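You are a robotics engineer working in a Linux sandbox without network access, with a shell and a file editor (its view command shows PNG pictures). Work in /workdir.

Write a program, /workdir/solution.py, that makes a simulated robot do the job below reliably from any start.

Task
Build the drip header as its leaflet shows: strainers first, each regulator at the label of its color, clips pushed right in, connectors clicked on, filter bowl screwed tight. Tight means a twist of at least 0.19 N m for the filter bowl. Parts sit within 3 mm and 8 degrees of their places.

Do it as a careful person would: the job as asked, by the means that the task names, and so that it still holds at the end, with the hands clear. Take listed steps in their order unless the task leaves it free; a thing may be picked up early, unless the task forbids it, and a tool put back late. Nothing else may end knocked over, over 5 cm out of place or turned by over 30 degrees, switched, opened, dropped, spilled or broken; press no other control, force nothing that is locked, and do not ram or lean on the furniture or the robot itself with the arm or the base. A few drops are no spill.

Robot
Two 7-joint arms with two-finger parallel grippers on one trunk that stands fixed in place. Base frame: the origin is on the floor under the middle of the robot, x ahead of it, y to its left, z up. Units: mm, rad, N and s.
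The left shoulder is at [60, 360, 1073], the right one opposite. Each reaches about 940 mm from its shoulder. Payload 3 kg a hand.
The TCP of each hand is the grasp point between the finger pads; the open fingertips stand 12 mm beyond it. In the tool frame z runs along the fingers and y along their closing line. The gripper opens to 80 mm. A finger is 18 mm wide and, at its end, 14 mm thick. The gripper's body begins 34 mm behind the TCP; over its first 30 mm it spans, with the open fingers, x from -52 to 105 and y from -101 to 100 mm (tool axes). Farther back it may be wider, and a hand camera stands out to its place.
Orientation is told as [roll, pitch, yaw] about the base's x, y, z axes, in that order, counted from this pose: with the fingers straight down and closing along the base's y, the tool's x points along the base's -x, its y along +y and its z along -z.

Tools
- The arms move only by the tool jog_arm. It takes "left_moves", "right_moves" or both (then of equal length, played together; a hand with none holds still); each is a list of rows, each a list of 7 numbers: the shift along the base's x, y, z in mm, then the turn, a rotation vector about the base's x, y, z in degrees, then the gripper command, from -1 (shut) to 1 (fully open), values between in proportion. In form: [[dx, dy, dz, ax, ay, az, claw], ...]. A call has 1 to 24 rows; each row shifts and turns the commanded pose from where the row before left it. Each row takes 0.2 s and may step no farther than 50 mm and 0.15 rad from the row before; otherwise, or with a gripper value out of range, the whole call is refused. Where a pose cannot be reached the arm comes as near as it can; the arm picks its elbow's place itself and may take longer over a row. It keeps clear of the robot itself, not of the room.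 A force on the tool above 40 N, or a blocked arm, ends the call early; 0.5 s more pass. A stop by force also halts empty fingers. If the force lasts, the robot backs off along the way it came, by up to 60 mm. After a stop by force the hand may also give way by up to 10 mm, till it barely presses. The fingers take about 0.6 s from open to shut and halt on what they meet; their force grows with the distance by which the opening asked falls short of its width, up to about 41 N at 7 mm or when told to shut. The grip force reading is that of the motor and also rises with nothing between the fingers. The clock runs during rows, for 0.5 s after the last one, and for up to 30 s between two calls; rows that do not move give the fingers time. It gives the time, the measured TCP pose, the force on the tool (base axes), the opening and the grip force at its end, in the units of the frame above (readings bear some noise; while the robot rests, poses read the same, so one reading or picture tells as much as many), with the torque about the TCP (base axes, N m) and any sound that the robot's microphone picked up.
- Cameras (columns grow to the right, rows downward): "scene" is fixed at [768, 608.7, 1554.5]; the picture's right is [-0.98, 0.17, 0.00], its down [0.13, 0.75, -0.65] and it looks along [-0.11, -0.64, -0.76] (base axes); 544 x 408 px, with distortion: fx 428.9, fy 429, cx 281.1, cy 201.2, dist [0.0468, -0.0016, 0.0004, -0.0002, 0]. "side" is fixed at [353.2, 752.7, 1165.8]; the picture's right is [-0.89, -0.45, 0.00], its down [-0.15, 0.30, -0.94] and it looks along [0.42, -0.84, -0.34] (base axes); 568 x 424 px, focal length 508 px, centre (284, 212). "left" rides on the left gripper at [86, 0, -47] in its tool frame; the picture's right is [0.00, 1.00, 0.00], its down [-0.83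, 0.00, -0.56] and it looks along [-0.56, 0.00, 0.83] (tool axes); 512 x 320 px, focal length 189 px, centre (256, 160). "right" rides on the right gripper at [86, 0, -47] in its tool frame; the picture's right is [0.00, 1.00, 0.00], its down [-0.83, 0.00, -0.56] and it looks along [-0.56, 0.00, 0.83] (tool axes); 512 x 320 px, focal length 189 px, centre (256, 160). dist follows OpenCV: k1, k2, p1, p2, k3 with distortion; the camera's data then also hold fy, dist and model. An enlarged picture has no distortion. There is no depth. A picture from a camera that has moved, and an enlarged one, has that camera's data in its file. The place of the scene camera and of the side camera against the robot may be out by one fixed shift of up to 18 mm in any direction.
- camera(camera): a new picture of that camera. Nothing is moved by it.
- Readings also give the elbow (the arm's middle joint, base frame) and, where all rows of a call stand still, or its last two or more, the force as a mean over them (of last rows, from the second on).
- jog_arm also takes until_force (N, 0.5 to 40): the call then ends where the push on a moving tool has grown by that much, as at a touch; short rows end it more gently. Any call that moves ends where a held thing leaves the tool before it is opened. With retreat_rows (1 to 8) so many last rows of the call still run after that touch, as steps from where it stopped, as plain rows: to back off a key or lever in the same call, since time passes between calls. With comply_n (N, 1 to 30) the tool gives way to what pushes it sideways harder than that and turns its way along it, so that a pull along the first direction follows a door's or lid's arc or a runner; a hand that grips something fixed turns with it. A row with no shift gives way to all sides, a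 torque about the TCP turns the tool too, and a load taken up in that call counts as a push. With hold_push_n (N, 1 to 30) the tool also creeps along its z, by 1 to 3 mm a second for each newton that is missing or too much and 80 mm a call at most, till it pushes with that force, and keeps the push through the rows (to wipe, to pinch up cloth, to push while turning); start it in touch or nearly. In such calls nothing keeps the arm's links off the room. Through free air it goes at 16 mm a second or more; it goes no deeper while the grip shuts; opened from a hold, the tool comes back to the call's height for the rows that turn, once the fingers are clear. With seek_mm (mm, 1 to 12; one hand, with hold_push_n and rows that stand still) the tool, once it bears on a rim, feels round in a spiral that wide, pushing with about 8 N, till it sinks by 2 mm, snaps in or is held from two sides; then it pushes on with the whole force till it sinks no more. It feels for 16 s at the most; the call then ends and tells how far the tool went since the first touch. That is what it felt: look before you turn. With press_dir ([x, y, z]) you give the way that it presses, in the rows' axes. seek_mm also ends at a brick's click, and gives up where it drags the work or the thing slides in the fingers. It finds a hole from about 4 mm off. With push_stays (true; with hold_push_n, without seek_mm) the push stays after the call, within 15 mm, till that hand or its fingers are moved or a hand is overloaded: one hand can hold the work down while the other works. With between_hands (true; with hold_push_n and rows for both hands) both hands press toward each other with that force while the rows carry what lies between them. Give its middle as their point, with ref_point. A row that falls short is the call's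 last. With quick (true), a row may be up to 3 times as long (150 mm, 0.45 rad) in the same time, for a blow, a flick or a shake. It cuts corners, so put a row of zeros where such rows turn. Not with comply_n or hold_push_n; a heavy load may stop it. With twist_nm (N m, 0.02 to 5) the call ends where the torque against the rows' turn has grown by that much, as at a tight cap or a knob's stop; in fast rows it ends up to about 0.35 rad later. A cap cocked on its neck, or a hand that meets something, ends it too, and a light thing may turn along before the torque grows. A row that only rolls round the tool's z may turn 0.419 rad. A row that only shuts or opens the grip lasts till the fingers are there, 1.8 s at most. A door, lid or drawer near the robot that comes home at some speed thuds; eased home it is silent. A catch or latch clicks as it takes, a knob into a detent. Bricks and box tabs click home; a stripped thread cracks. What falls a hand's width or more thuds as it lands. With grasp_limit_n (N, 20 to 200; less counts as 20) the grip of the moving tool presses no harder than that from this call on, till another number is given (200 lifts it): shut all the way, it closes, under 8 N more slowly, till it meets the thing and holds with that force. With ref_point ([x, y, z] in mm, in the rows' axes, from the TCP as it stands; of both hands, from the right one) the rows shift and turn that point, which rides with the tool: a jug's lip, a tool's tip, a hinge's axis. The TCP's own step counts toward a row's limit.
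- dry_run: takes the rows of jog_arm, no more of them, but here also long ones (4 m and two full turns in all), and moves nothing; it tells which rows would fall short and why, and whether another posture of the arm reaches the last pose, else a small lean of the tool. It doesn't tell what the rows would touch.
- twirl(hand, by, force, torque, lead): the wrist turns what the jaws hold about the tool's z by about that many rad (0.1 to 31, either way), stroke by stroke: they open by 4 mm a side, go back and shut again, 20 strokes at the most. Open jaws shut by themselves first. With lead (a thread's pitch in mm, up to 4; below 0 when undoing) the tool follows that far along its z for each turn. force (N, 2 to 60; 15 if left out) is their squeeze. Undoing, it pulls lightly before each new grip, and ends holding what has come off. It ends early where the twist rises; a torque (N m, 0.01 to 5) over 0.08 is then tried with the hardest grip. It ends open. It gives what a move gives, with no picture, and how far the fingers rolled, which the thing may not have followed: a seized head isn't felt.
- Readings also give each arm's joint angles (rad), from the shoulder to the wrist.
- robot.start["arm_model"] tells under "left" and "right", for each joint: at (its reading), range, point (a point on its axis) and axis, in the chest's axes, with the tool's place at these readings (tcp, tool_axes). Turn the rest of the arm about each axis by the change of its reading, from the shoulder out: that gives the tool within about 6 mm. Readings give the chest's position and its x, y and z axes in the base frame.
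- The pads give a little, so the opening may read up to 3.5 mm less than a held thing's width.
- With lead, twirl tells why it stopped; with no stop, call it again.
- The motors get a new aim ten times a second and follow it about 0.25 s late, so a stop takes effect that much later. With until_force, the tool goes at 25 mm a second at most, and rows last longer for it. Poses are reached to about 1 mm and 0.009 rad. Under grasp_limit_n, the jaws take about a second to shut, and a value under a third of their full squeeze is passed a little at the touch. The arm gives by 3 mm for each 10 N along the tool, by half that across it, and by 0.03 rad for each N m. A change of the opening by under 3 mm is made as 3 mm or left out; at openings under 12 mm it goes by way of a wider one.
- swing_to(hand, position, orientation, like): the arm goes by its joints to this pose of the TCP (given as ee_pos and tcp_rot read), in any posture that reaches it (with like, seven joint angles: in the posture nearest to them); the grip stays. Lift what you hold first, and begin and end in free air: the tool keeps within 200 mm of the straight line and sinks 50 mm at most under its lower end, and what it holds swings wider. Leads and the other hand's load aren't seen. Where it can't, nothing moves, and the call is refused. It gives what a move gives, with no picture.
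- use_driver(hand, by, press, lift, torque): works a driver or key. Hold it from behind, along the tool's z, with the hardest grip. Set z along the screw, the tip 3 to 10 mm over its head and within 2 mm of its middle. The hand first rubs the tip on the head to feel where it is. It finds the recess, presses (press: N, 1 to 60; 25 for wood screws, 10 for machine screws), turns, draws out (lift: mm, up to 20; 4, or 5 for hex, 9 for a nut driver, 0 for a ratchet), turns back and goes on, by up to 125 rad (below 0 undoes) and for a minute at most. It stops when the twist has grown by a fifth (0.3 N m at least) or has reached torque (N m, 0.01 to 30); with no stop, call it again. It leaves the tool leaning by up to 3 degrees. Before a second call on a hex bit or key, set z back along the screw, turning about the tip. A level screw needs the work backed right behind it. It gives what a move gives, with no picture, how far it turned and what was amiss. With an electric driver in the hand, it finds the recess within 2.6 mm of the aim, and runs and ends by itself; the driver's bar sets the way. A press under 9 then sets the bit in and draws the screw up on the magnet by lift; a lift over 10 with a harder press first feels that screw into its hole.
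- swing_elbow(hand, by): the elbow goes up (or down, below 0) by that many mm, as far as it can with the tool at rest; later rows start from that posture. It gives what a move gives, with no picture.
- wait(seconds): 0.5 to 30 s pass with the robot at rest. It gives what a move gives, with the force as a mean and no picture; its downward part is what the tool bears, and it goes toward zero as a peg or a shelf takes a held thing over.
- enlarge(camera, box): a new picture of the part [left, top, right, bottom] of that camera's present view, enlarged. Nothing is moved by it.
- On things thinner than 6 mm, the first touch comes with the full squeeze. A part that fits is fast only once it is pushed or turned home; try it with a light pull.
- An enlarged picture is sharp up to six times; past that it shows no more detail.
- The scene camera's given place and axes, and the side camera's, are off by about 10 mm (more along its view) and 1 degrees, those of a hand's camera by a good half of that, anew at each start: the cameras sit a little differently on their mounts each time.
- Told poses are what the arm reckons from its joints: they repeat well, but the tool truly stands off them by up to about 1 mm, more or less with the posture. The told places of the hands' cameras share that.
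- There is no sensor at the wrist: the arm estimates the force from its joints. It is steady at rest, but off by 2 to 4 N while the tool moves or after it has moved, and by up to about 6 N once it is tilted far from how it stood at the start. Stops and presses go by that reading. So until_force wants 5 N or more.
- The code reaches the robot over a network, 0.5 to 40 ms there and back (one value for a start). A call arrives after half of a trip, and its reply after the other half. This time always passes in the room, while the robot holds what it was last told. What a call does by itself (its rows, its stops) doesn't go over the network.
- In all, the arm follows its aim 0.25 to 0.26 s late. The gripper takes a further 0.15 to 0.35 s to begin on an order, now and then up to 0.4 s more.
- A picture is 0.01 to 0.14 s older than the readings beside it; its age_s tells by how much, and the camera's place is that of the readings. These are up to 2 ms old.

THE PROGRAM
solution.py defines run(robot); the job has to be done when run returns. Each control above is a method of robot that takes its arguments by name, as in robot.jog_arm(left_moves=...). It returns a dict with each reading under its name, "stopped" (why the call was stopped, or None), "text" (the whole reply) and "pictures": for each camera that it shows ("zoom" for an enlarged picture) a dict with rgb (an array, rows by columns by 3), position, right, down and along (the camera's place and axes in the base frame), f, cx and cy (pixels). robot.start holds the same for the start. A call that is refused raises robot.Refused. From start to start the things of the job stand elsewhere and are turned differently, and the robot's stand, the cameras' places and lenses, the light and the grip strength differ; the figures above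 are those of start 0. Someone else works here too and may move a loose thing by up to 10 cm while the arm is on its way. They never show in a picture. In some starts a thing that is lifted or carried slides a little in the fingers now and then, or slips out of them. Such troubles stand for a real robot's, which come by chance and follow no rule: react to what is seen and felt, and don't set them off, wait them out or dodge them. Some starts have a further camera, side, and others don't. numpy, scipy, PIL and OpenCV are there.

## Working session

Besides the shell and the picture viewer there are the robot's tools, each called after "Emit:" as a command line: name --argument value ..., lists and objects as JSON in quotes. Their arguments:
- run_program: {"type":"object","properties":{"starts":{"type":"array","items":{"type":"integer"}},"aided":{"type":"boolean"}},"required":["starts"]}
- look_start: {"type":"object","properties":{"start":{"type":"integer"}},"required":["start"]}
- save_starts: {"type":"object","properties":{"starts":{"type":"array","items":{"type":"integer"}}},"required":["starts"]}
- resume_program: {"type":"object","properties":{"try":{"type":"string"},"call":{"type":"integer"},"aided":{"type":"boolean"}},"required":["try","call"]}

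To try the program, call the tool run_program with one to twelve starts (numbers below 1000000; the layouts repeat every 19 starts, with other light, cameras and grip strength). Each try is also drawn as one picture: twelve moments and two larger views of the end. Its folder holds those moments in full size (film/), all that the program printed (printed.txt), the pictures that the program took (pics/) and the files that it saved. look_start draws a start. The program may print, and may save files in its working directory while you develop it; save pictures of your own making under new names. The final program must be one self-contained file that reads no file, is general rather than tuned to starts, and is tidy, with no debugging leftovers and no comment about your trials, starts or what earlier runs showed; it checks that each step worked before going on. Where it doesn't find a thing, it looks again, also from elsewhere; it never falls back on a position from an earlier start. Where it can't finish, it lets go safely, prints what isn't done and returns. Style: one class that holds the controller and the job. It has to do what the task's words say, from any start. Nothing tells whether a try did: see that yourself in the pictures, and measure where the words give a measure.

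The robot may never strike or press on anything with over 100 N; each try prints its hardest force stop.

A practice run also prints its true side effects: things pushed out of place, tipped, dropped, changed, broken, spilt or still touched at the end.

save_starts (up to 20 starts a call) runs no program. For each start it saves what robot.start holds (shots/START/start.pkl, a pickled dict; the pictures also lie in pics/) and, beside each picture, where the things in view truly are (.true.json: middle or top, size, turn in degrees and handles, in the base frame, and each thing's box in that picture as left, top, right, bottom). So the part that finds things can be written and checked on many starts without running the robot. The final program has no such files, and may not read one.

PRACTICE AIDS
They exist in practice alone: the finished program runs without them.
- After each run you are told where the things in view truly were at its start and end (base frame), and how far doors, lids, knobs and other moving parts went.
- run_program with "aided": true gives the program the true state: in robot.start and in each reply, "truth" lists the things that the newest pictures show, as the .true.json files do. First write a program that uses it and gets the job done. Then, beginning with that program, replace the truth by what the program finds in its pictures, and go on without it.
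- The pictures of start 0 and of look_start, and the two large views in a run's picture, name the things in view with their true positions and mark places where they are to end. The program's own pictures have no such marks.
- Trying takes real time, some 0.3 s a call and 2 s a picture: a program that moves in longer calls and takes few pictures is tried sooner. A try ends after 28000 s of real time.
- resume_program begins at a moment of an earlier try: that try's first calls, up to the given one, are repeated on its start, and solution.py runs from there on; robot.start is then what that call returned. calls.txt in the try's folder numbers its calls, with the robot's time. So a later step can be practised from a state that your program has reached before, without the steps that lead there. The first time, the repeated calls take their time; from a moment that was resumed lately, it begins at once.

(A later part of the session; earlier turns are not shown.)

```bash
cd /workdir && cat src/p9_job*
```

```text
# ---------------------------------------------------------------- the job

SIDES = {"left": 1, "right": -1}
BENCH = 740.0
STATIONS = ((585, 460), (745, 460), (745, 280), (745, 90), (585, 90), (585, 280))
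OUTLOOKS = ((-15, 12, -1), (-65, 10, -1), (30, 10, -1), (-15, 35, -1), (-45, 45, 1))
NUDGES = ((0, 0), (0, 0), (1.5, 0), (-1.5, 0), (3, 0), (-3, 0), (0, 1.5), (0, -1.5), (4.5, 0), (-4.5, 0))
THREAD_DEPTH, TIGHT_TWIST = 9.0, 0.45
PATIENCE = 15


class DripHeaderJob:
    """The controller of both arms, and the job that they do."""

    def __init__(self, robot):
        self.robot = robot
        self.readings = dict(robot.start)
        self.arms = {hand: arm_model(robot.start, hand) for hand in SIDES}
        self.openings = {hand: robot.start[hand + "_opening"] for hand in SIDES}
        self.cameras = {hand: Record(mount=TOLD_MOUNT, tint=None) for hand in SIDES}
        self.unparked = set(SIDES)
        self.bench = BENCH
        self.terrain, self.bare = np.full(MAP_SIZE, BENCH + 100, np.float32), None
        self.header, self.headers = None, {}
        self.fixed, self.loose, self.places = [], [], []
        self.held, self.surveyed, self.mishaps = None, False, []

    # ------------------------------------------------------------ motion

    def tool(self, hand):
        pose = shifted(*self.readings[hand + "_ee_pos"])
        pose[:3, :3] = Rotation.from_euler("xyz", self.readings[hand + "_tcp_rot"]).as_matrix()
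        return pose @ leaning(0, 0, -1)

    def rows(self, hand, poses, step, turn):
        """Rows for jog_arm that lead through the poses, at most step mm and turn rad each."""
        poses = np.array([self.tool(hand), *poses])
        shifts, turns = difference(poses[:-1], poses[1:])
        lengths = np.maximum(np.linalg.norm(shifts, axis=1) / step, np.linalg.norm(turns, axis=1) / turn)
        marks = np.r_[0, np.cumsum(lengths + 1e-6)]
        stops = np.linspace(0, marks[-1], int(np.ceil(marks[-1])) + 1)
        leg = np.clip(np.searchsorted(marks, stops) - 1, 0, len(lengths) - 1)
        share = ((stops - marks[leg]) / np.diff(marks)[leg])[:, None]
        path = rotated(share * turns[leg]) @ poses[leg]
        path[:, :3, 3] = poses[leg, :3, 3] + share * shifts[leg]
        shifts, turns = difference(path[:-1], path[1:])
        return np.c_[shifts, np.degrees(turns), np.full(len(shifts), self.rest(hand)[0][6])].tolist()

    def rest(self, hand, count=1):
        return [[0.0] * 6 + [float(np.clip(self.openings[hand] / 40 - 1, -1, 1))]] * count

    def jog(self, hand, rows, **options):
        """Plays rows; returns why they were stopped, if they were."""
        for first in range(0, len(rows), 24):
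            self.readings.update(self.robot.jog_arm(**{hand + "_moves": rows[first:first + 24]}, **options))
            if self.readings["stopped"]:
                log("  stop", self.readings["time"], self.readings["stopped"][:150]) if "asked" not in self.readings["stopped"] else 0
                break
        return self.readings["stopped"]

    def move(self, hand, *poses, step=40, within=3.0):
        """Goes through free air by way of the poses, more gently with a part in the fingers."""
        step = min(step, 20) if self.held else step
        for _ in range(3):
            stop = self.jog(hand, self.rows(hand, poses, step, 0.14) + self.rest(hand))
            require(not stop, f"the {hand} arm was stopped: {stop}")
            distance, angle = apart(self.tool(hand), poses[-1])
            if distance < within and angle < within:
                return
            poses = poses[-1:]
        require(distance < 4 and angle < 4, f"the {hand} arm fell short")

    def press(self, hand, goal, force):
        """Goes slowly toward a pose till the push has grown by a force; returns whether it has."""
        step = max(1.5, apart(self.tool(hand), goal)[0] / 21)
        return bool(self.jog(hand, self.rows(hand, [goal], step, 0.03) + self.rest(hand, 2), until_force=force))

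    def set_opening(self, hand, opening):
        self.openings[hand] = opening
        self.jog(hand, self.rest(hand, 4))

    def travel(self, hand, pose, offset=(0, 0, 0), opening=None):
        """Takes a hand up, over everything along the way of its joints, and down to an offset from a pose."""
        if hand not in self.unparked:
            self.park()
        self.unparked.add(hand)
        opening = self.openings[hand] if opening is None else opening
        arm, start, goal = self.arms[hand], self.tool(hand), shifted(*offset) @ pose
        postures = np.linspace(self.readings[hand + "_joint angles"], inverse(arm, pose[None])[0][0], 50)
        path = shifted(*np.linspace(0, offset, 50).T) @ forward(arm, postures)[0]
        path[0], path[-1] = start, goal
        bulk = hand_points(max(self.readings[hand + "_opening"], opening))
        if self.held and self.held.hand == hand:
            bulk = np.r_[bulk, placed(self.held.pose, self.held.body.corners)]
        heights = widened(relief(self.terrain, self.fixed + self.loose), 20)
        level = (path[:, 2, 3] + overlap(heights, path, bulk)).max() + 18
        path[:, 2, 3] = np.maximum(np.linspace(start[2, 3], goal[2, 3], len(path)), level)
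        if level > start[2, 3] + 1:
            self.move(hand, path[0])
        self.openings[hand] = opening
        self.move(hand, *path[1:])
        if level > goal[2, 3] + 1:
            self.move(hand, goal)

    def park(self):
        for hand in sorted(self.unparked):
            self.travel(hand, shifted(430, 520 * SIDES[hand], 1060) @ leaning(0, 20, -1))
            self.unparked.remove(hand)

    # ------------------------------------------------------------ sight

    def look(self, hand, target=None, zoom=1.36):
        """A picture by a hand's camera: around a target, or of all that lies ahead of the fingers."""
        tool, camera = self.tool(hand), self.cameras[hand]
        view = Record(hand=hand, tool=tool, camera=camera, f=189, centre=FILM / 2)
        spot = np.array([256, 0]) if target is None else project(view, target[None])[0][0]
        corner = np.clip(spot - FILM / zoom / 2, 0, FILM - FILM / zoom - 0.01)
        box = np.r_[corner, corner + FILM / zoom].tolist()
        picture = self.robot.enlarge(camera=hand, box=box)["pictures"]["zoom"]
        view.rgb, view.f, view.centre = picture["rgb"], picture["f"], np.array([picture["cx"], picture["cy"]])
        view.smooth = cv2.GaussianBlur(view.rgb.astype(np.float32), (0, 0), 0.7)
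        gap = shifted(y=self.readings[hand + "_opening"] / 2)
        view.own_hand = [Record(body=FINGER, pose=tool @ gap), Record(body=FINGER, pose=tool @ turned("z", 180) @ gap),
                         Record(body=PALM, pose=tool)]
        view.open = ~np.any([silhouette(view, each.body.pieces, each.pose, 1) for each in view.own_hand], 0)
        if camera.tint is not None:
            view.evidence = colour_evidence(view)
        return view

    def vantage(self, hand, target, orientation, distances):
        """A free pose of the tool, so turned, whose camera looks at a target from the first distance that will do."""
        camera = orientation @ self.cameras[hand].mount
        poses = shifted(*(target - np.outer(distances, camera[:3, 2]) - camera[:3, 3]).T) @ orientation
        heights = widened(relief(self.terrain, self.fixed + self.loose), 20)
        fit = (inverse(self.arms[hand], poses)[1] < 4) & (overlap(heights, poses, hand_points(80)) < -10)
        return poses[fit.argmax()] if fit.any() else None

    def scan(self, offset):
        """Pictures of the whole bench from above, each hand taking its own side."""
        views = []
        for (hand, side), (x, y) in product(SIDES.items(), STATIONS):
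            station = shifted(x + offset, side * (y - offset), 953 + abs(offset) / 2)
            self.travel(hand, station @ leaning(-10 * side * (y > 400), 34), opening=80)
            views.append(self.look(hand))
        return views

    def find_header(self, views):
        """Finds the header, fits each hand's camera to it, and reads the colours of its labels."""
        body = header_shape(["label"] * len(SOCKETS))
        x, y, yaw = (axis.ravel() for axis in np.meshgrid(range(650, 1000, 30), range(-250, 400, 40), (-20, 0, 20)))
        middle_views = [view for view in views if abs(view.tool[1, 3]) < 350]
        rough = climb(body, shifted(x, y, BENCH) @ turned("z", yaw), middle_views, freedom(20, 8), 8)
        close = []
        for hand, side in SIDES.items():
            target = placed(rough, np.array([[-10, np.clip(100 * side - rough[1, 3], -150, 20), 50]]))[0]
            own = [view for view in views if view.hand == hand and support(body, rough[None], [view])[0][0] > 12000]
            for azimuth, tilt, camera_side in OUTLOOKS:
                pose = self.vantage(hand, target, leaning(side * azimuth, tilt, camera_side), range(230, 400, 20))
                if pose is not None:
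                    self.travel(hand, pose)
                    own.append(self.look(hand, target, 2))
            guesses = [climb(body, rough[None], [view], freedom(8, 0), 7) for view in own]
            self.headers[hand], edges = fit_edges(body, rough, own, freedom(10, 2, 10),
                                                  (3, 3, 2.5, 2, 2, 1.5, 1.5, 1, 1), (), self.cameras[hand], guesses)
            log("header", hand, len(own), self.headers[hand][:3, 3], edges)
            require(edges > 0.62, "the header was not found")
            close += own
        left, right = self.headers.values()
        pose = nudged(left, np.hstack(difference(left, right)) / 2, left[:3, 3])
        labels = max(permutations(LABEL_COLOURS), key=lambda order: sum(
            sampled(view.evidence, *project(view, placed(pose, label_points(y)))[::2], CHANNELS.index(colour)).sum()
            for view in close for y, colour in zip(SOCKETS, order)))
        self.header, self.bench = Record(name="header", body=header_shape(labels), pose=pose), pose[2, 3]
        steps = [[("strainer", y) for y in SOCKETS], [(label + " regulator", y) for label, y in zip(labels, SOCKETS)],
                 [("clip", y) for y in SOCKETS], [("connector", y) for y in SOCKETS],
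                 [("screen", FILTER)], [("bowl", FILTER)]]
        self.places = [Record(name=name, step=number, seat=shifted(KINDS[name].seat[0], y, KINDS[name].seat[1]))
                       for number, step in enumerate(steps) for name, y in step]
        self.fixed = [self.header]
        log(labels)

    def get_bearings(self, offset):
        """Finds the header, the rack and the parts."""
        self.park()
        views = self.scan(offset)
        for hand, camera in self.cameras.items():
            camera.tint = bench_tint([view for view in views if view.hand == hand])
        for view in views:
            view.evidence = colour_evidence(view)
        self.find_header(views)
        for view in views:
            explain(view, self.header)
        for fit in find(RACK, [STANDING], 1, views, np.full(MAP_SIZE, self.bench), self.fixed, loose=False):
            self.fixed.append(Record(name="rack", body=RACK, pose=fit.pose))
            log("rack", fit.pose[:3, 3], fit.colours, fit.edges)
        self.take_stock(views)

    def take_stock(self, views):
        """Finds every part that is still to be mounted, and the room that the hands have."""
        for view in views:
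            set_aside(view, self.fixed, self.bench)
        self.bare, self.terrain = chart(views, self.bench)
        floor = relief(np.full(MAP_SIZE, self.bench, np.float32), self.fixed).clip(max=self.bench + 17)
        self.loose, self.surveyed = [], True
        for name, kind in KINDS.items():
            count = sum(place.name == name for place in self.places)
            if count:
                fits = find(kind.body, kind.rests, count, views, floor, self.fixed + self.loose)
                self.loose += [thing(name, self.grounded(fit)) for fit in fits]
                for view, fit in product(views, fits):
                    explain(view, fit)
                log(name, count, *[f"{middle(kind.body, f.pose).round()} {f.pose[2, 2]:.2f} {f.colours:.2f}/{f.edges:.2f}" for f in fits])

    def grounded(self, fit):
        """A fitted pose, set onto the bench if it nearly touches that."""
        gap = placed(fit.pose, fit.body.corners)[:, 2].min() - self.bench
        return shifted(z=-gap * (gap < 2)) @ fit.pose

    def others(self, skipped):
        return [each for each in self.fixed + self.loose if each is not skipped]

    # ------------------------------------------------------------ plans

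    def reliefs(self, skipped=None):
        heights = relief(self.terrain, self.others(skipped))
        return [widened(heights, margin) for margin in (1, 4, 8)]

    def holds(self, kind, poses, reliefs, wanted=True):
        """For each pose of a part, each hand and each wanted grip: the least cost of the hold, and the tool's pose."""
        tools = spins(kind.body, poses)[:, None] @ np.array([grip.pose for grip in kind.grips])[:, None]
        slant = 0.15 if kind.body.round else 0.4
        level = (np.abs(tools[..., 2, 1]) < slant) & (tools[..., 2, 2] < -0.3) & np.reshape(wanted, (-1, 1))
        costs = np.full((len(SIDES), *level.shape), np.inf)
        for index in np.flatnonzero(level.any((0, 2))):
            some = level[:, index]
            costs[:, :, index][:, some] = crowding(reliefs, tools[:, index][some], kind.grips[index])
        for arm, cost in zip(self.arms.values(), costs):
            cost[np.isfinite(cost)] += strains(arm, tools[np.isfinite(cost)])
        for hand, pose in self.mishaps:
            near = np.linalg.norm(tools[..., :3, 3] - pose[:3, 3], axis=-1) < 30
            costs[list(SIDES).index(hand)] += 4 * (near & ((tools[..., :3, :3] * pose[:3, :3]).sum((-2, -1)) > 2.75))
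        costs = costs.swapaxes(0, 1)
        best = tools[np.arange(len(poses))[:, None, None], np.arange(len(kind.grips)), costs.argmin(-1)]
        return costs.min(-1) + [grip.cost / 2 for grip in kind.grips], best

    def spare_poses(self, kind, near, skipped):
        """Poses in which a part can rest on the bare bench, well away from all else."""
        free = (self.bare > 0) & (relief(self.terrain, self.others(skipped)) < self.bench + 1)
        room = cv2.distanceTransform(np.uint8(free), cv2.DIST_L2, 3)[::20, ::20]
        spots = np.argwhere(room > 0) * 20 + MAP_ORIGIN
        ranks = np.linalg.norm(spots - near[:2], axis=1) - 8 * np.minimum(room[room > 0], 70)
        chosen = []
        for spot in spots[np.argsort(ranks)]:
            if len(chosen) < 12 and all(np.linalg.norm(spot - other) > 55 for other in chosen):
                chosen.append(spot)
        ways = np.concatenate([yawed(kind.body, rest, 30) for rest in kind.rests])
        return (shifted(*np.transpose(chosen), self.bench)[:, None] @ ways).reshape(-1, 4, 4)

    def errand(self, deed, part, grips, picks, drops, targets, onward=0):
        """The cheapest way to take a part to one of the targets, given the holds at both ends."""
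< truncated lines 263-395 >
...not errand.part]
        self.move(errand.hand, shifted(z=25) @ self.tool(errand.hand), step=8)

    def gripping(self):
        return -4 < self.readings[self.held.hand + "_opening"] - self.held.grip.width < 2

    def check_grip(self):
        log(" grip", self.readings[self.held.hand + "_opening"], self.readings[self.held.hand + "_finger_force"])
        require(self.gripping(), f"the {self.held.part.name} is not in the fingers")

    def sight_held(self):
        """Measures how the held part sits in the fingers; returns the view."""
        held, tool = self.held, self.tool(self.held.hand)
        self.check_grip()
        view = self.look(held.hand, middle(held.body, self.held_pose()), 2)
        dump("held", held.part.name, self.held_pose(), [view], self.others(None))
        pose, edges = fit_held(held.body, self.held_pose(), view, self.others(None))
        log(" held", tool[:3, :3].T @ (middle(held.body, pose) - middle(held.body, self.held_pose())), np.degrees(tool[:3, :3].T @ difference(self.held_pose(), pose)[1]), edges)
        require(edges > 0.3, f"the {held.part.name} sits askew in the fingers")
        held.pose = inverted(tool) @ pose
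        return view

    def held_pose(self):
        return self.tool(self.held.hand) @ self.held.pose

    def holding_at(self, target, short=0):
        """The tool's pose, turned no more than need be, that has the held part short of a target by some mm."""
        pose, target = self.held_pose(), target @ shifted(*-short * self.held.part.kind.way)
        if self.held.body.round:
            turn = np.cross(pose[:3, 2], target[:3, 2])
            target = nudged(pose, np.r_[target[:3, 3] - pose[:3, 3], turn], pose[:3, 3])
        return target @ inverted(self.held.pose)

    def let_go(self):
        self.held.part.pose = self.held_pose()
        held, self.held = self.held, None
        self.set_opening(held.hand, held.grip.opening)
        self.move(held.hand, shifted(z=60) @ self.tool(held.hand), step=20)

    def set_down(self, errand):
        hand, part = errand.hand, errand.part
        self.fetch(errand)
        self.travel(hand, errand.drop, 25 * UP)
        self.sight_held()
        self.move(hand, self.holding_at(shifted(z=10) @ errand.target))
        self.press(hand, self.holding_at(shifted(z=-0.5) @ errand.target), 6)
        self.let_go()
        self.loose.append(part)
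        self.surveyed = any(abs(rest[2, 2] - errand.target[2, 2]) < 0.01 for rest in part.kind.rests)

    def drag(self, errand):
        hand, shift = errand.hand, difference(errand.pick, errand.drop)[0]
        self.press(hand, shifted(z=-8) @ self.approach(errand), 5)
        self.surveyed = False
        for pose in shifted(*np.outer(shift, np.linspace(0.1, 1, 10))) @ self.tool(hand):
            if self.jog(hand, self.rows(hand, [pose], 5, 0.1), hold_push_n=12, press_dir=DOWN.tolist()):
                break
        self.move(hand, shifted(z=50) @ self.tool(hand), step=15)

    def free_hand(self):
        """Puts whatever is still in the fingers down on the bare bench."""
        held = self.held
        self.set_opening(held.hand, 0)
        if self.readings[held.hand + "_opening"] > 2.5:
            kind, arm = held.part.kind, list(SIDES).index(held.hand)
            spare = self.spare_poses(kind, self.tool(held.hand)[:3, 3], None)
            costs, tools = self.holds(kind, spare, self.reliefs(), [grip is held.grip for grip in kind.grips])
            best, grip = np.unravel_index(costs[:, arm].argmin(), costs[:, arm].shape)
            require(np.isfinite(costs[best, arm, grip]), f"there is no room to put the {held.part.name} down")
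            self.travel(held.hand, tools[best, arm, grip], 25 * UP)
            self.press(held.hand, tools[best, arm, grip], 6)
        self.let_go()

    # ------------------------------------------------------------ mounting

    def sight_seat(self, place, view):
        """Where a view shows a place to be: by the header, and for a connector by its regulator too."""
        seat, correction = self.header.pose @ place.seat, self.headers[view.hand] @ inverted(self.header.pose)
        for base in self.fixed:
            beneath = place.name == "connector" and "regulator" in base.name and apart(base.pose, seat)[0] < 60
            if base is self.header or beneath:
                near = [*self.others(base), Record(body=self.held.body, pose=self.held_pose())]
                pose, edges = fit_edges(base.body, correction @ base.pose, [view], freedom(0.8, 0.1, 0.5),
                                        (2, 1.5, 1, 1), near)
                log(" base", (pose @ inverted(base.pose) @ seat - correction @ seat)[:3, 3], edges)
                correction = pose @ inverted(base.pose) if edges > 0.6 else correction
        return correction @ seat

    def push_home(self, seat):
        """Eases the held part past the rim, then pushes it; returns whether it is in far enough to be let go."""
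        hand, kind = self.held.hand, self.held.part.kind
        self.press(hand, self.holding_at(seat, kind.short), 8)
        log(" eased", shortfall(kind, self.held_pose(), seat), np.array(self.readings[hand + "_force"]))
        for _ in range(2):
            if kind.push and shortfall(kind, self.held_pose(), seat) < kind.entered:
                self.press(hand, self.holding_at(seat, -kind.push), kind.push)
                log(" pushed", shortfall(kind, self.held_pose(), seat), np.array(self.readings[hand + "_force"]), [l for l in self.readings["text"].split("\n") if "heard" in l])
            if shortfall(kind, self.held_pose(), seat) < 2:
                break
        return shortfall(kind, self.held_pose(), seat) < min(kind.entered, kind.short + 12)

    def insert(self, errand):
        """Takes a part to its place, lines it up, pushes it home and lets go."""
        hand, part, kind = errand.hand, errand.part, errand.part.kind
        self.fetch(errand)
        self.travel(hand, errand.drop, (kind.short - kind.clear) * kind.way)
        sideways = (errand.drop @ inverted(errand.grip.pose))[:3, [axis for axis in (0, 2, 1) if not kind.way[axis]]]
        for nudge in NUDGES:
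            seat = shifted(*sideways @ nudge) @ self.sight_seat(errand.place, self.sight_held())
            self.move(hand, self.holding_at(seat, kind.clear - 5), within=0.4)
            if self.push_home(seat):
                self.let_go()
                require(self.confirm(errand), f"the {part.name} is not at its place")
                return
            self.move(hand, self.holding_at(seat, kind.clear), step=10)
        raise RuntimeError(f"the {part.name} does not go into its place")

    def sight_mounted(self, hand, part, seat):
        """The best fit of a part at a seat, or on the way into it, in new pictures from two places."""
        views = [self.look(hand, middle(part.body, seat), 2.5)]
        self.jog(hand, self.rows(hand, [shifted(-45, 0, 20) @ self.tool(hand)], 25, 0.1) + self.rest(hand))
        views.append(self.look(hand, middle(part.body, seat), 2.5))
        fits = [appraised(part.body, seat @ shifted(*-gap * part.kind.way), views, freedom(1.5, 3, 2, 2),
                          (3, 2, 1.5, 1, 1), self.others(part)) for gap in (0, 5, 10, 15)]
        dump("seated", part.name, seat, views, self.others(part))
        log(" seated", *[f"{shortfall(part.kind, fit.pose, seat):.1f}:{fit.colours:.2f}/{fit.edges:.2f}" for fit in fits], *difference(seat, fits[0].pose))
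        return max(fits, key=lambda fit: fit.merit - abs(shortfall(part.kind, fit.pose, seat)) / 100)

    def confirm(self, errand):
        """Looks whether a part is at its place, and takes hold again of one that stands short of its seat."""
        hand, part, place = errand.hand, errand.part, errand.place
        seat = self.headers[hand] @ place.seat
        for _ in range(3):
            fit = self.sight_mounted(hand, part, seat)
            gap = shortfall(part.kind, fit.pose, seat)
            if fit.edges < 0.5 or fit.colours < 0.13:
                return False
            if gap < part.kind.short + 2.5:
                part.pose = self.header.pose @ place.seat
                self.fixed.append(part)
                self.places = [other for other in self.places if other is not place]
                return True
            part.pose = seat @ shifted(*-gap * part.kind.way)
            pose = part.pose @ inverted(errand.target) @ errand.drop
            self.move(hand, shifted(z=70) @ pose, shifted(z=35) @ pose, within=0.6)
            self.grasp(errand, pose)
            self.push_home(seat)
            self.let_go()
        raise RuntimeError(f"the {part.name} stands short of its seat")

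    def remember_mishap(self, errand):
        """Makes later plans shy of the hold, at the start or the end of an errand, at which that went wrong."""
        tool = self.tool(errand.hand)
        self.mishaps.append((errand.hand, min(errand.pick, errand.drop, key=lambda pose: apart(pose, tool)[0])))

    def recover(self, errand, offset):
        """Empties the hand, sees whether a lost part has fallen into its place, and surveys the bench anew."""
        if self.held:
            self.free_hand()
        if errand and any(place is errand.place for place in self.places):
            self.travel(errand.hand, errand.drop, 60 * UP, errand.grip.opening)
            self.confirm(errand)
        self.take_stock(self.scan(offset))

    def mount_parts(self):
        """Mounts the parts step by step; after any surprise the bench is surveyed anew."""
        errand, vain_rounds = None, 0
        while self.header is None or self.places:
            require(vain_rounds < PATIENCE, "the work does not get on")
            before, offset = len(self.places), (0, 40, -30)[vain_rounds % 3]
            try:
                if self.header is None:
                    self.get_bearings(offset)
                if not self.surveyed:
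                    self.recover(errand, offset)
                if self.places:
                    save(self)
                    errand = None
                    errand = self.plan([place for place in self.places if place.step == self.places[0].step])
                    log("ERRAND", self.readings["time"], errand.deed.__name__, errand.part.name, errand.hand, errand.cost, errand.place.seat[1, 3] if errand.place else errand.target[:3, 3], errand.grip.width, errand.pick[:3, 3], errand.pick[:3, 2], errand.drop[:3, 2])
                    errand.deed(errand)
            except (RuntimeError, self.robot.Refused) as trouble:
                print("Setback:", trouble)
                log("SETBACK", self.readings["time"], trouble)
                self.surveyed = False
                if errand:
                    self.remember_mishap(errand)
            vain_rounds = vain_rounds + 1 if len(self.places) == before else 0

    def stroke_for(self, bowl):
        """The hand and its poses, clockwise round the bowl, for the longest stroke that has room."""
        reliefs, strokes = self.reliefs(bowl), []
        for hand, tilt, side in product(SIDES, (20, 35, 45, 55, 62), (1, -1)):
            grip = Record(pose=shifted(z=68) @ leaning(0, tilt, side), width=48, opening=62)
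            tools = self.headers[hand] @ inverted(self.header.pose) @ bowl.pose
            tools = tools @ turned("z", np.arange(120, -121, -5)) @ grip.pose
            postures, costs = inverse(self.arms[hand], tools)
            costs += crowding(reliefs, tools, grip)
            smooth = np.abs(np.diff(postures, axis=0)).max(1) < 0.35
            strokes += [(costs[first:last + 1].max() + 80 / (last - first), hand, tools[first:last + 1])
                        for first, last in combinations(range(len(tools)), 2)
                        if 4 <= last - first <= 16 and smooth[first:last].all()]
        cost, hand, tools = min(strokes, key=lambda stroke: stroke[0])
        log("stroke", cost, hand, len(tools), tools[0][:3, 2], tools[-1][:3, 2], tools[0][2, 0])
        require(np.isfinite(cost), "there is no room to turn the bowl")
        return hand, tools

    def turn_bowl(self, hand, tools, limit, **options):
        """Turns the bowl stroke by stroke, till three in a row are stopped or a limit in degrees is reached."""
        self.travel(hand, tools[0], opening=62)
        angle = refusals = 0
        while refusals < 3 and angle < limit:
            self.set_opening(hand, 0)
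            require(self.readings[hand + "_opening"] > 40, "the bowl is not in the fingers")
            stop = self.jog(hand, self.rows(hand, tools[1:], 5, 0.065), **options)
            done = apart(tools[0], self.tool(hand))[1]
            angle, refusals = angle + done, refusals + 1 if stop else 0
            log(" turn", done, angle, bool(stop), np.array(self.readings[hand + "_wrist_torque"]), [l for l in self.readings["text"].split("\n") if "heard" in l])
            self.set_opening(hand, 62)
            self.move(hand, *tools[:round(done / 5) + 1][::-1])
        self.move(hand, shifted(z=60) @ tools[0])
        return angle, refusals == 3

    def tighten_bowl(self):
        """Screws the bowl down till the twist rises; one that jams high on its thread is backed off first."""
        save(self)
        bowl, angle = self.fixed[-1], 0
        hand, tools = self.stroke_for(bowl)
        home = self.headers[hand] @ inverted(self.header.pose) @ bowl.pose @ shifted(z=-THREAD_DEPTH)
        for _ in range(3):
            try:
                if angle:
                    self.turn_bowl(hand, tools[::-1], angle + 90)
                angle, tight = self.turn_bowl(hand, tools, 6 * 360, twist_nm=TIGHT_TWIST)
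                if tight and shortfall(bowl.kind, self.sight_mounted(hand, bowl, home).pose, home) < THREAD_DEPTH / 2:
                    return
                angle *= tight
            except (RuntimeError, self.robot.Refused) as trouble:
                print("Setback:", trouble)
                log("SETBACK", self.readings["time"], trouble)
                angle = 0
                self.set_opening(hand, 62)
        raise RuntimeError("the bowl does not get tight")

    def withdraw(self):
        """Leaves nothing in the fingers and takes both hands clear of the bench."""
        try:
            if self.held:
                self.free_hand()
            self.park()
        except (RuntimeError, self.robot.Refused) as trouble:
            print("The hands are not clear:", trouble)

    def run(self):
        try:
            self.mount_parts()
            self.tighten_bowl()
            print("The drip header is built.")
        except (RuntimeError, self.robot.Refused) as trouble:
            missing = ", ".join(place.name for place in self.places) if self.header else "all parts"
            print(f"Not done, as {trouble}. Still to mount: {missing or 'nothing'}. The bowl is not screwed tight.")
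        self.withdraw()


def run(robot):
    DripHeaderJob(robot).run()
```

Emit:
run_program --starts '[46,47,48,49,51,54,55,58]'

```text
start 46: the program ran to its end; ended at 1289 s after 623 calls; force stops 0; side effects: none; picture: runs/038_start46/film.png
truly, at the start (base frame, mm): mesh strainer middle [632.0, 220.0, 769.0], turned -131.0 degrees; green flow regulator middle [925.0, -331.0, 777.0], turned -29.0 degrees; locking clip middle [706.0, 192.0, 749.0], turned -168.0 degrees; mesh strainer middle [677.0, 329.0, 769.0], turned -1.0 degrees; red flow regulator middle [773.0, -218.0, 781.0], turned -90.0 degrees; locking clip middle [646.0, 123.0, 749.0], turned -179.0 degrees; mesh strainer middle [739.0, 297.0, 769.0], turned -161.0 degrees; yellow flow regulator middle [837.0, -218.0, 781.0], turned -90.0 degrees; locking clip middle [699.0, 1.0, 749.0], turned 134.0 degrees; mesh strainer middle [742.0, 436.0, 769.0], turned -47.0 degrees; blue flow regulator middle [773.0, -282.0, 781.0], turned -90.0 degrees; locking clip middle [658.0, -107.0, 749.0], turned 65.0 degrees; filter screen middle [655.0, 387.0, 770.0], turned -102.0 degrees; hose connector middle [684.0, -162.0, 753.0], turned -93.0 degrees; hose connector middle [689.0, -223.0, 753.0], turned -162.0 degrees; hose connector middle [656.0, -300.0, 753.0], turned -34.0 degrees
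truly, at the end (base frame, mm): mesh strainer middle [825.0, -35.0, 813.0], turned 40.0 degrees; green flow regulator middle [825.0, 95.0, 840.0], turned -34.0 degrees; locking clip middle [813.0, 30.0, 825.0], turned -90.0 degrees; mesh strainer middle [825.0, 31.0, 813.0], turned 166.0 degrees; red flow regulator middle [825.0, 30.0, 840.0], turned -76.0 degrees; locking clip middle [813.0, -36.0, 825.0], turned -90.0 degrees; mesh strainer middle [825.0, -100.0, 813.0], turned -65.0 degrees; yellow flow regulator middle [825.0, -35.0, 840.0], turned -83.0 degrees; locking clip middle [812.0, -100.0, 825.0], turned -89.0 degrees; mesh strainer middle [825.0, 95.0, 813.0], turned 156.0 degrees; blue flow regulator middle [825.0, -100.0, 840.0], turned 170.0 degrees; locking clip middle [813.0, 95.0, 825.0], turned -90.0 degrees; filter screen middle [825.0, 186.0, 838.0], turned 63.0 degrees; hose connector middle [825.0, -100.0, 881.0], turned 80.0 degrees; hose connector middle [825.0, -35.0, 881.0], turned 79.0 degrees; hose connector middle [825.0, 30.0, 881.0], turned 119.0 degrees
Setback: the connector is not where it was
The drip header is built.

start 47: the program ran to its end; ended at 1822 s after 857 calls; force stops 0; side effects: none; picture: runs/038_start47/film.png
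truly, at the start (base frame, mm): mesh strainer middle [602.0, 183.0, 769.0], turned -132.0 degrees; green flow regulator middle [838.0, -361.0, 777.0], turned -139.0 degrees; locking clip middle [663.0, 72.0, 749.0], turned 48.0 degrees; mesh strainer middle [606.0, 238.0, 769.0], turned -101.0 degrees; red flow regulator middle [723.0, -268.0, 781.0], turned -90.0 degrees; locking clip middle [573.0, 30.0, 749.0], turned -132.0 degrees; mesh strainer middle [684.0, 288.0, 769.0], turned -173.0 degrees; yellow flow regulator middle [757.0, -224.0, 777.0], turned 177.0 degrees; locking clip middle [595.0, -37.0, 749.0], turned -70.0 degrees; mesh strainer middle [581.0, 362.0, 769.0], turned 95.0 degrees; blue flow regulator middle [723.0, -332.0, 781.0], turned -90.0 degrees; locking clip middle [579.0, -174.0, 749.0], turned 44.0 degrees; filter screen middle [889.0, 360.0, 770.0], turned 53.0 degrees; hose connector middle [681.0, -97.0, 753.0], turned -36.0 degrees; hose connector middle [631.0, -244.0, 753.0], turned -177.0 degrees; hose connector middle [657.0, -353.0, 753.0], turned 80.0 degrees
truly, at the end (base frame, mm): mesh strainer middle [775.0, 45.0, 813.0], turned 47.0 degrees; green flow regulator middle [775.0, 45.0, 840.0], turned -136.0 degrees; locking clip middle [763.0, -150.0, 825.0], turned -92.0 degrees; mesh strainer middle [776.0, -20.0, 813.0], turned 61.0 degrees; red flow regulator middle [775.0, -20.0, 840.0], turned -75.0 degrees; locking clip middle [762.0, -19.0, 825.0], turned -91.0 degrees; mesh strainer middle [775.0, -85.0, 813.0], turned -19.0 degrees; yellow flow regulator middle [775.0, -85.0, 840.0], turned 81.0 degrees; locking clip middle [763.0, 45.0, 825.0], turned -90.0 degrees; mesh strainer middle [774.0, -150.0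, 813.0], turned -120.0 degrees; blue flow regulator middle [775.0, -150.0, 840.0], turned 63.0 degrees; locking clip middle [762.0, -85.0, 825.0], turned -90.0 degrees; filter screen middle [889.0, 360.0, 770.0], turned 53.0 degrees; hose connector middle [553.0, 16.0, 753.0], turned -139.0 degrees; hose connector middle [775.0, -85.0, 881.0], turned -161.0 degrees; hose connector middle [775.0, 45.0, 881.0], turned 89.0 degrees
Setback: the left arm was stopped: stopped in row 21 (left hand): the held thing left the tool; the commanded pose is now the measured one
Setback: no connector was found that can be taken to its place
Setback: no connector was found that can be taken to its place
Setback: no connector was found that can be taken to its place
Setback: no connector was found that can be taken to its place
Setback: no connector was found that can be taken to its place
Setback: no connector was found that can be taken to its place
Setback: no connector was found that can be taken to its place
Setback: no connector was found that can be taken to its place
Setback: no connector was found that can be taken to its place
Setback: no connector was found that can be taken to its place
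Setback: no connector was found that can be taken to its place
Setback: no connector was found that can be taken to its place
Setback: no connector was found that can be taken to its place
Setback: no connector was found that can be taken to its place
Not done, as the work does not get on. Still to mount: connector, screen, bowl. The bowl is not screwed tight.

start 48: the program ran to its end; ended at 1145 s after 563 calls; force stops 0; side effects: none; picture: runs/038_start48/film.png
truly, at the start (base frame, mm): mesh strainer middle [671.0, 54.0, 769.0], turned 41.0 degrees; green flow regulator middle [874.0, -347.0, 777.0], turned -27.0 degrees; locking clip middle [604.0, 111.0, 749.0], turned -35.0 degrees; mesh strainer middle [621.0, 182.0, 769.0], turned -95.0 degrees; red flow regulator middle [691.0, -271.0, 777.0], turned -19.0 degrees; locking clip middle [601.0, 40.0, 749.0], turned -81.0 degrees; mesh strainer middle [703.0, 339.0, 769.0], turned -75.0 degrees; yellow flow regulator middle [763.0, -226.0, 777.0], turned 57.0 degrees; locking clip middle [644.0, -40.0, 749.0], turned 68.0 degrees; mesh strainer middle [726.0, 432.0, 769.0], turned 128.0 degrees; blue flow regulator middle [723.0, -332.0, 781.0], turned -90.0 degrees; locking clip middle [650.0, -114.0, 749.0], turned -100.0 degrees; filter screen middle [666.0, 154.0, 770.0], turned 16.0 degrees; hose connector middle [620.0, -170.0, 753.0], turned 11.0 degrees; hose connector middle [558.0, -258.0, 753.0], turned 80.0 degrees; hose connector middle [657.0, -346.0, 762.0], turned -60.0 degrees
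truly, at the end (base frame, mm): mesh strainer middle [775.0, 45.0, 813.0], turned 39.0 degrees; green flow regulator middle [775.0, 45.0, 840.0], turned -23.0 degrees; locking clip middle [763.0, -86.0, 825.0], turned -89.0 degrees; mesh strainer middle [775.0, -21.0, 813.0], turned 75.0 degrees; red flow regulator middle [775.0, -20.0, 840.0], turned 117.0 degrees; locking clip middle [762.0, 46.0, 825.0], turned -91.0 degrees; mesh strainer middle [775.0, -150.0, 813.0], turned 8.0 degrees; yellow flow regulator middle [775.0, -85.0, 840.0], turned -44.0 degrees; locking clip middle [761.0, -20.0, 825.0], turned -90.0 degrees; mesh strainer middle [775.0, -85.0, 813.0], turned -49.0 degrees; blue flow regulator middle [776.0, -150.0, 840.0], turned 64.0 degrees; locking clip middle [762.0, -151.0, 825.0], turned -88.0 degrees; filter screen middle [775.0, 134.0, 838.0], turned -160.0 degrees; hose connector middle [775.0, -85.0, 881.0], turned -160.0 degrees; hose connector middle [776.0, -150.0, 881.0], turned -160.0 degrees; hose connector middle [775.0, -20.0, 881.0], turned 129.0 degrees
The drip header is built.

start 49: the program ran to its end; ended at 1190 s after 586 calls; force stops 0; side effects: none; picture: runs/038_start49/film.png
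truly, at the start (base frame, mm): mesh strainer middle [640.0, 7.0, 769.0], turned 75.0 degrees; green flow regulator middle [874.0, -320.0, 777.0], turned -34.0 degrees; locking clip middle [697.0, 135.0, 749.0], turned 171.0 degrees; mesh strainer middle [722.0, 218.0, 769.0], turned -118.0 degrees; red flow regulator middle [773.0, -268.0, 781.0], turned -90.0 degrees; locking clip middle [711.0, 74.0, 749.0], turned -96.0 degrees; mesh strainer middle [722.0, 342.0, 769.0], turned 162.0 degrees; yellow flow regulator middle [837.0, -210.0, 777.0], turned -148.0 degrees; locking clip middle [717.0, -7.0, 749.0], turned 7.0 degrees; mesh strainer middle [672.0, 251.0, 769.0], turned 5.0 degrees; blue flow regulator middle [848.0, -421.0, 777.0], turned -176.0 degrees; locking clip middle [691.0, -165.0, 749.0], turned -96.0 degrees; filter screen middle [626.0, 241.0, 770.0], turned 88.0 degrees; hose connector middle [604.0, -136.0, 753.0], turned -114.0 degrees; hose connector middle [713.0, -242.0, 762.0], turned -92.0 degrees; hose connector middle [629.0, -236.0, 753.0], turned 14.0 degrees
truly, at the end (base frame, mm): mesh strainer middle [826.0, 45.0, 813.0], turned -44.0 degrees; green flow regulator middle [825.0, 45.0, 840.0], turned -10.0 degrees; locking clip middle [812.0, -85.0, 825.0], turned -92.0 degrees; mesh strainer middle [825.0, -85.0, 813.0], turned 108.0 degrees; red flow regulator middle [825.0, -20.0, 840.0], turned -61.0 degrees; locking clip middle [812.0, -20.0, 825.0], turned -90.0 degrees; mesh strainer middle [825.0, -20.0, 813.0], turned -1.0 degrees; yellow flow regulator middle [825.0, -86.0, 840.0], turned 142.0 degrees; locking clip middle [813.0, 45.0, 825.0], turned -90.0 degrees; mesh strainer middle [825.0, -150.0, 813.0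], turned -25.0 degrees; blue flow regulator middle [825.0, -150.0, 840.0], turned -158.0 degrees; locking clip middle [813.0, -150.0, 825.0], turned -90.0 degrees; filter screen middle [824.0, 135.0, 838.0], turned -86.0 degrees; hose connector middle [825.0, -150.0, 881.0], turned 178.0 degrees; hose connector middle [825.0, -20.0, 881.0], turned 162.0 degrees; hose connector middle [825.0, 46.0, 881.0], turned 102.0 degrees
The drip header is built.

start 51: the program ran to its end; ended at 1140 s after 559 calls; force stops 0; side effects: none; picture: runs/038_start51/film.png
truly, at the start (base frame, mm): mesh strainer middle [578.0, 133.0, 769.0], turned -64.0 degrees; green flow regulator middle [845.0, -456.0, 777.0], turned 134.0 degrees; locking clip middle [655.0, 55.0, 749.0], turned -34.0 degrees; mesh strainer middle [632.0, 155.0, 769.0], turned 136.0 degrees; red flow regulator middle [723.0, -318.0, 781.0], turned -90.0 degrees; locking clip middle [640.0, -19.0, 749.0], turned -110.0 degrees; mesh strainer middle [582.0, 194.0, 769.0], turned -128.0 degrees; yellow flow regulator middle [819.0, -379.0, 777.0], turned -103.0 degrees; locking clip middle [559.0, -69.0, 749.0], turned -28.0 degrees; mesh strainer middle [679.0, 372.0, 769.0], turned 67.0 degrees; blue flow regulator middle [785.0, -496.0, 777.0], turned -10.0 degrees; locking clip middle [652.0, -172.0, 749.0], turned -57.0 degrees; filter screen middle [695.0, 229.0, 770.0], turned -127.0 degrees; hose connector middle [642.0, -287.0, 753.0], turned 54.0 degrees; hose connector middle [638.0, -352.0, 753.0], turned 6.0 degrees; hose connector middle [587.0, -485.0, 753.0], turned -18.0 degrees
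truly, at the end (base frame, mm): mesh strainer middle [776.0, -200.0, 813.0], turned -88.0 degrees; green flow regulator middle [775.0, -6.0, 840.0], turned 91.0 degrees; locking clip middle [762.0, -5.0, 825.0], turned -90.0 degrees; mesh strainer middle [775.0, -5.0, 813.0], turned 115.0 degrees; red flow regulator middle [775.0, -70.0, 840.0], turned 143.0 degrees; locking clip middle [763.0, -200.0, 825.0], turned -90.0 degrees; mesh strainer middle [775.0, -69.0, 813.0], turned 40.0 degrees; yellow flow regulator middle [776.0, -135.0, 840.0], turned -78.0 degrees; locking clip middle [763.0, -136.0, 825.0], turned -89.0 degrees; mesh strainer middle [776.0, -135.0, 813.0], turned -141.0 degrees; blue flow regulator middle [775.0, -200.0, 840.0], turned 13.0 degrees; locking clip middle [763.0, -71.0, 825.0], turned -90.0 degrees; filter screen middle [774.0, 85.0, 838.0], turned 179.0 degrees; hose connector middle [775.0, -200.0, 881.0], turned -161.0 degrees; hose connector middle [775.0, -6.0, 881.0], turned 120.0 degrees; hose connector middle [775.0, -70.0, 881.0], turned -162.0 degrees
The drip header is built.

start 54: the program ran to its end; ended at 1301 s after 639 calls; force stops 0; side effects: none; picture: runs/038_start54/film.png
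truly, at the start (base frame, mm): mesh strainer middle [641.0, 159.0, 769.0], turned 35.0 degrees; green flow regulator middle [820.0, -331.0, 777.0], turned -20.0 degrees; locking clip middle [592.0, 64.0, 749.0], turned -94.0 degrees; mesh strainer middle [645.0, 264.0, 769.0], turned 2.0 degrees; red flow regulator middle [649.0, -229.0, 754.0], turned -108.0 degrees; locking clip middle [676.0, 68.0, 749.0], turned -159.0 degrees; mesh strainer middle [753.0, 316.0, 769.0], turned 165.0 degrees; yellow flow regulator middle [787.0, -268.0, 781.0], turned -90.0 degrees; locking clip middle [646.0, -37.0, 749.0], turned -94.0 degrees; mesh strainer middle [626.0, 335.0, 769.0], turned 150.0 degrees; blue flow regulator middle [662.0, -411.0, 777.0], turned 114.0 degrees; locking clip middle [660.0, -101.0, 749.0], turned -47.0 degrees; filter screen middle [702.0, 355.0, 770.0], turned 10.0 degrees; hose connector middle [646.0, -172.0, 753.0], turned 169.0 degrees; hose connector middle [581.0, -223.0, 753.0], turned -70.0 degrees; hose connector middle [634.0, -288.0, 753.0], turned -74.0 degrees
truly, at the end (base frame, mm): mesh strainer middle [775.0, -85.0, 813.0], turned -151.0 degrees; green flow regulator middle [774.0, 45.0, 840.0], turned -113.0 degrees; locking clip middle [762.0, 45.0, 825.0], turned -90.0 degrees; mesh strainer middle [775.0, -20.0, 813.0], turned 161.0 degrees; red flow regulator middle [774.0, -20.0, 840.0], turned -7.0 degrees; locking clip middle [762.0, -150.0, 825.0], turned -90.0 degrees; mesh strainer middle [775.0, -150.0, 813.0], turned 18.0 degrees; yellow flow regulator middle [775.0, -86.0, 840.0], turned -177.0 degrees; locking clip middle [763.0, -20.0, 825.0], turned -90.0 degrees; mesh strainer middle [775.0, 45.0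, 813.0], turned -51.0 degrees; blue flow regulator middle [776.0, -150.0, 840.0], turned -51.0 degrees; locking clip middle [763.0, -86.0, 825.0], turned -89.0 degrees; filter screen middle [775.0, 135.0, 838.0], turned 174.0 degrees; hose connector middle [775.0, -150.0, 881.0], turned -161.0 degrees; hose connector middle [774.0, -20.0, 881.0], turned 61.0 degrees; hose connector middle [774.0, 45.0, 881.0], turned 78.0 degrees
The drip header is built.

start 55: the program ran to its end; ended at 1353 s after 667 calls; force stops 0; side effects: none; picture: runs/038_start55/film.png
truly, at the start (base frame, mm): mesh strainer middle [670.0, 187.0, 769.0], turned -92.0 degrees; green flow regulator middle [897.0, -260.0, 777.0], turned -61.0 degrees; locking clip middle [636.0, 239.0, 749.0], turned 96.0 degrees; mesh strainer middle [617.0, 387.0, 769.0], turned 143.0 degrees; red flow regulator middle [723.0, -168.0, 781.0], turned -90.0 degrees; locking clip middle [608.0, 170.0, 749.0], turned -40.0 degrees; mesh strainer middle [720.0, 361.0, 769.0], turned 119.0 degrees; yellow flow regulator middle [918.0, -186.0, 777.0], turned -80.0 degrees; locking clip middle [661.0, 96.0, 749.0], turned -46.0 degrees; mesh strainer middle [674.0, 426.0, 769.0], turned 26.0 degrees; blue flow regulator middle [654.0, -307.0, 777.0], turned -67.0 degrees; locking clip middle [605.0, 32.0, 749.0], turned 77.0 degrees; filter screen middle [593.0, 327.0, 770.0], turned -21.0 degrees; hose connector middle [611.0, -32.0, 753.0], turned 50.0 degrees; hose connector middle [687.0, -106.0, 762.0], turned -69.0 degrees; hose connector middle [611.0, -189.0, 753.0], turned 172.0 degrees
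truly, at the end (base frame, mm): mesh strainer middle [775.0, 15.0, 813.0], turned -100.0 degrees; green flow regulator middle [775.0, 145.0, 840.0], turned -70.0 degrees; locking clip middle [762.0, 145.0, 825.0], turned -89.0 degrees; mesh strainer middle [775.0, 80.0, 813.0], turned -58.0 degrees; red flow regulator middle [774.0, 80.0, 840.0], turned -80.0 degrees; locking clip middle [762.0, 15.0, 825.0], turned -90.0 degrees; mesh strainer middle [775.0, 144.0, 813.0], turned -108.0 degrees; yellow flow regulator middle [775.0, 16.0, 840.0], turned -36.0 degrees; locking clip middle [763.0, 81.0, 825.0], turned -90.0 degrees; mesh strainer middle [775.0, -51.0, 813.0], turned 174.0 degrees; blue flow regulator middle [774.0, -50.0, 840.0], turned -50.0 degrees; locking clip middle [762.0, -50.0, 825.0], turned -90.0 degrees; filter screen middle [775.0, 235.0, 838.0], turned 150.0 degrees; hose connector middle [774.0, -50.0, 881.0], turned 98.0 degrees; hose connector middle [775.0, 16.0, 881.0], turned -93.0 degrees; hose connector middle [774.0, 80.0, 881.0], turned 98.0 degrees
Setback: the right arm was stopped: stopped in row 17 (right hand): the held thing left the tool; the commanded pose is now the measured one
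The drip header is built.

start 58: the program ran to its end; ended at 1927 s after 939 calls; force stops 0; side effects: none; picture: runs/038_start58/film.png
truly, at the start (base frame, mm): mesh strainer middle [624.0, 98.0, 769.0], turned 1.0 degrees; green flow regulator middle [694.0, -417.0, 777.0], turned 55.0 degrees; locking clip middle [686.0, 130.0, 749.0], turned 125.0 degrees; mesh strainer middle [704.0, 239.0, 769.0], turned -93.0 degrees; red flow regulator middle [773.0, -268.0, 781.0], turned -90.0 degrees; locking clip middle [692.0, 14.0, 749.0], turned 155.0 degrees; mesh strainer middle [722.0, 291.0, 769.0], turned 138.0 degrees; yellow flow regulator middle [903.0, -243.0, 777.0], turned 121.0 degrees; locking clip middle [686.0, -95.0, 749.0], turned -75.0 degrees; mesh strainer middle [677.0, 372.0, 769.0], turned 46.0 degrees; blue flow regulator middle [773.0, -332.0, 781.0], turned -90.0 degrees; locking clip middle [749.0, -120.0, 749.0], turned 9.0 degrees; filter screen middle [651.0, 231.0, 770.0], turned -72.0 degrees; hose connector middle [646.0, -170.0, 753.0], turned -40.0 degrees; hose connector middle [649.0, -239.0, 753.0], turned 160.0 degrees; hose connector middle [703.0, -218.0, 762.0], turned -90.0 degrees
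truly, at the end (base frame, mm): mesh strainer middle [825.0, -20.0, 813.0], turned -174.0 degrees; green flow regulator middle [824.0, 45.0, 840.0], turned -120.0 degrees; locking clip middle [813.0, 45.0, 825.0], turned -89.0 degrees; mesh strainer middle [825.0, -150.0, 813.0], turned -103.0 degrees; red flow regulator middle [825.0, -21.0, 840.0], turned 31.0 degrees; locking clip middle [813.0, -20.0, 825.0], turned -91.0 degrees; mesh strainer middle [825.0, -85.0, 813.0], turned -98.0 degrees; yellow flow regulator middle [824.0, -85.0, 840.0], turned 150.0 degrees; locking clip middle [812.0, -150.0, 825.0], turned -89.0 degrees; mesh strainer middle [825.0, 45.0, 813.0], turned -158.0 degrees; blue flow regulator middle [824.0, -151.0, 840.0], turned 29.0 degrees; locking clip middle [812.0, -85.0, 825.0], turned -91.0 degrees; filter screen middle [824.0, 135.0, 838.0], turned 108.0 degrees; hose connector middle [824.0, -85.0, 881.0], turned 109.0 degrees; hose connector middle [825.0, -150.0, 881.0], turned 108.0 degrees; hose connector middle [825.0, -21.0, 881.0], turned 93.0 degrees
Setback: the bowl is not where it was
Setback: no bowl was found that can be taken to its place
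Setback: no bowl was found that can be taken to its place
Setback: no bowl was found that can be taken to its place
Setback: no bowl was found that can be taken to its place
Setback: no bowl was found that can be taken to its place
Setback: no bowl was found that can be taken to its place
Setback: no bowl was found that can be taken to its place
Setback: no bowl was found that can be taken to its place
Setback: no bowl was found that can be taken to its place
Setback: no bowl was found that can be taken to its place
Setback: no bowl was found that can be taken to its place
Setback: no bowl was found that can be taken to its place
Setback: no bowl was found that can be taken to its place
Setback: no bowl was found that can be taken to its place
Not done, as the work does not get on. Still to mount: bowl. The bowl is not screwed tight.
```

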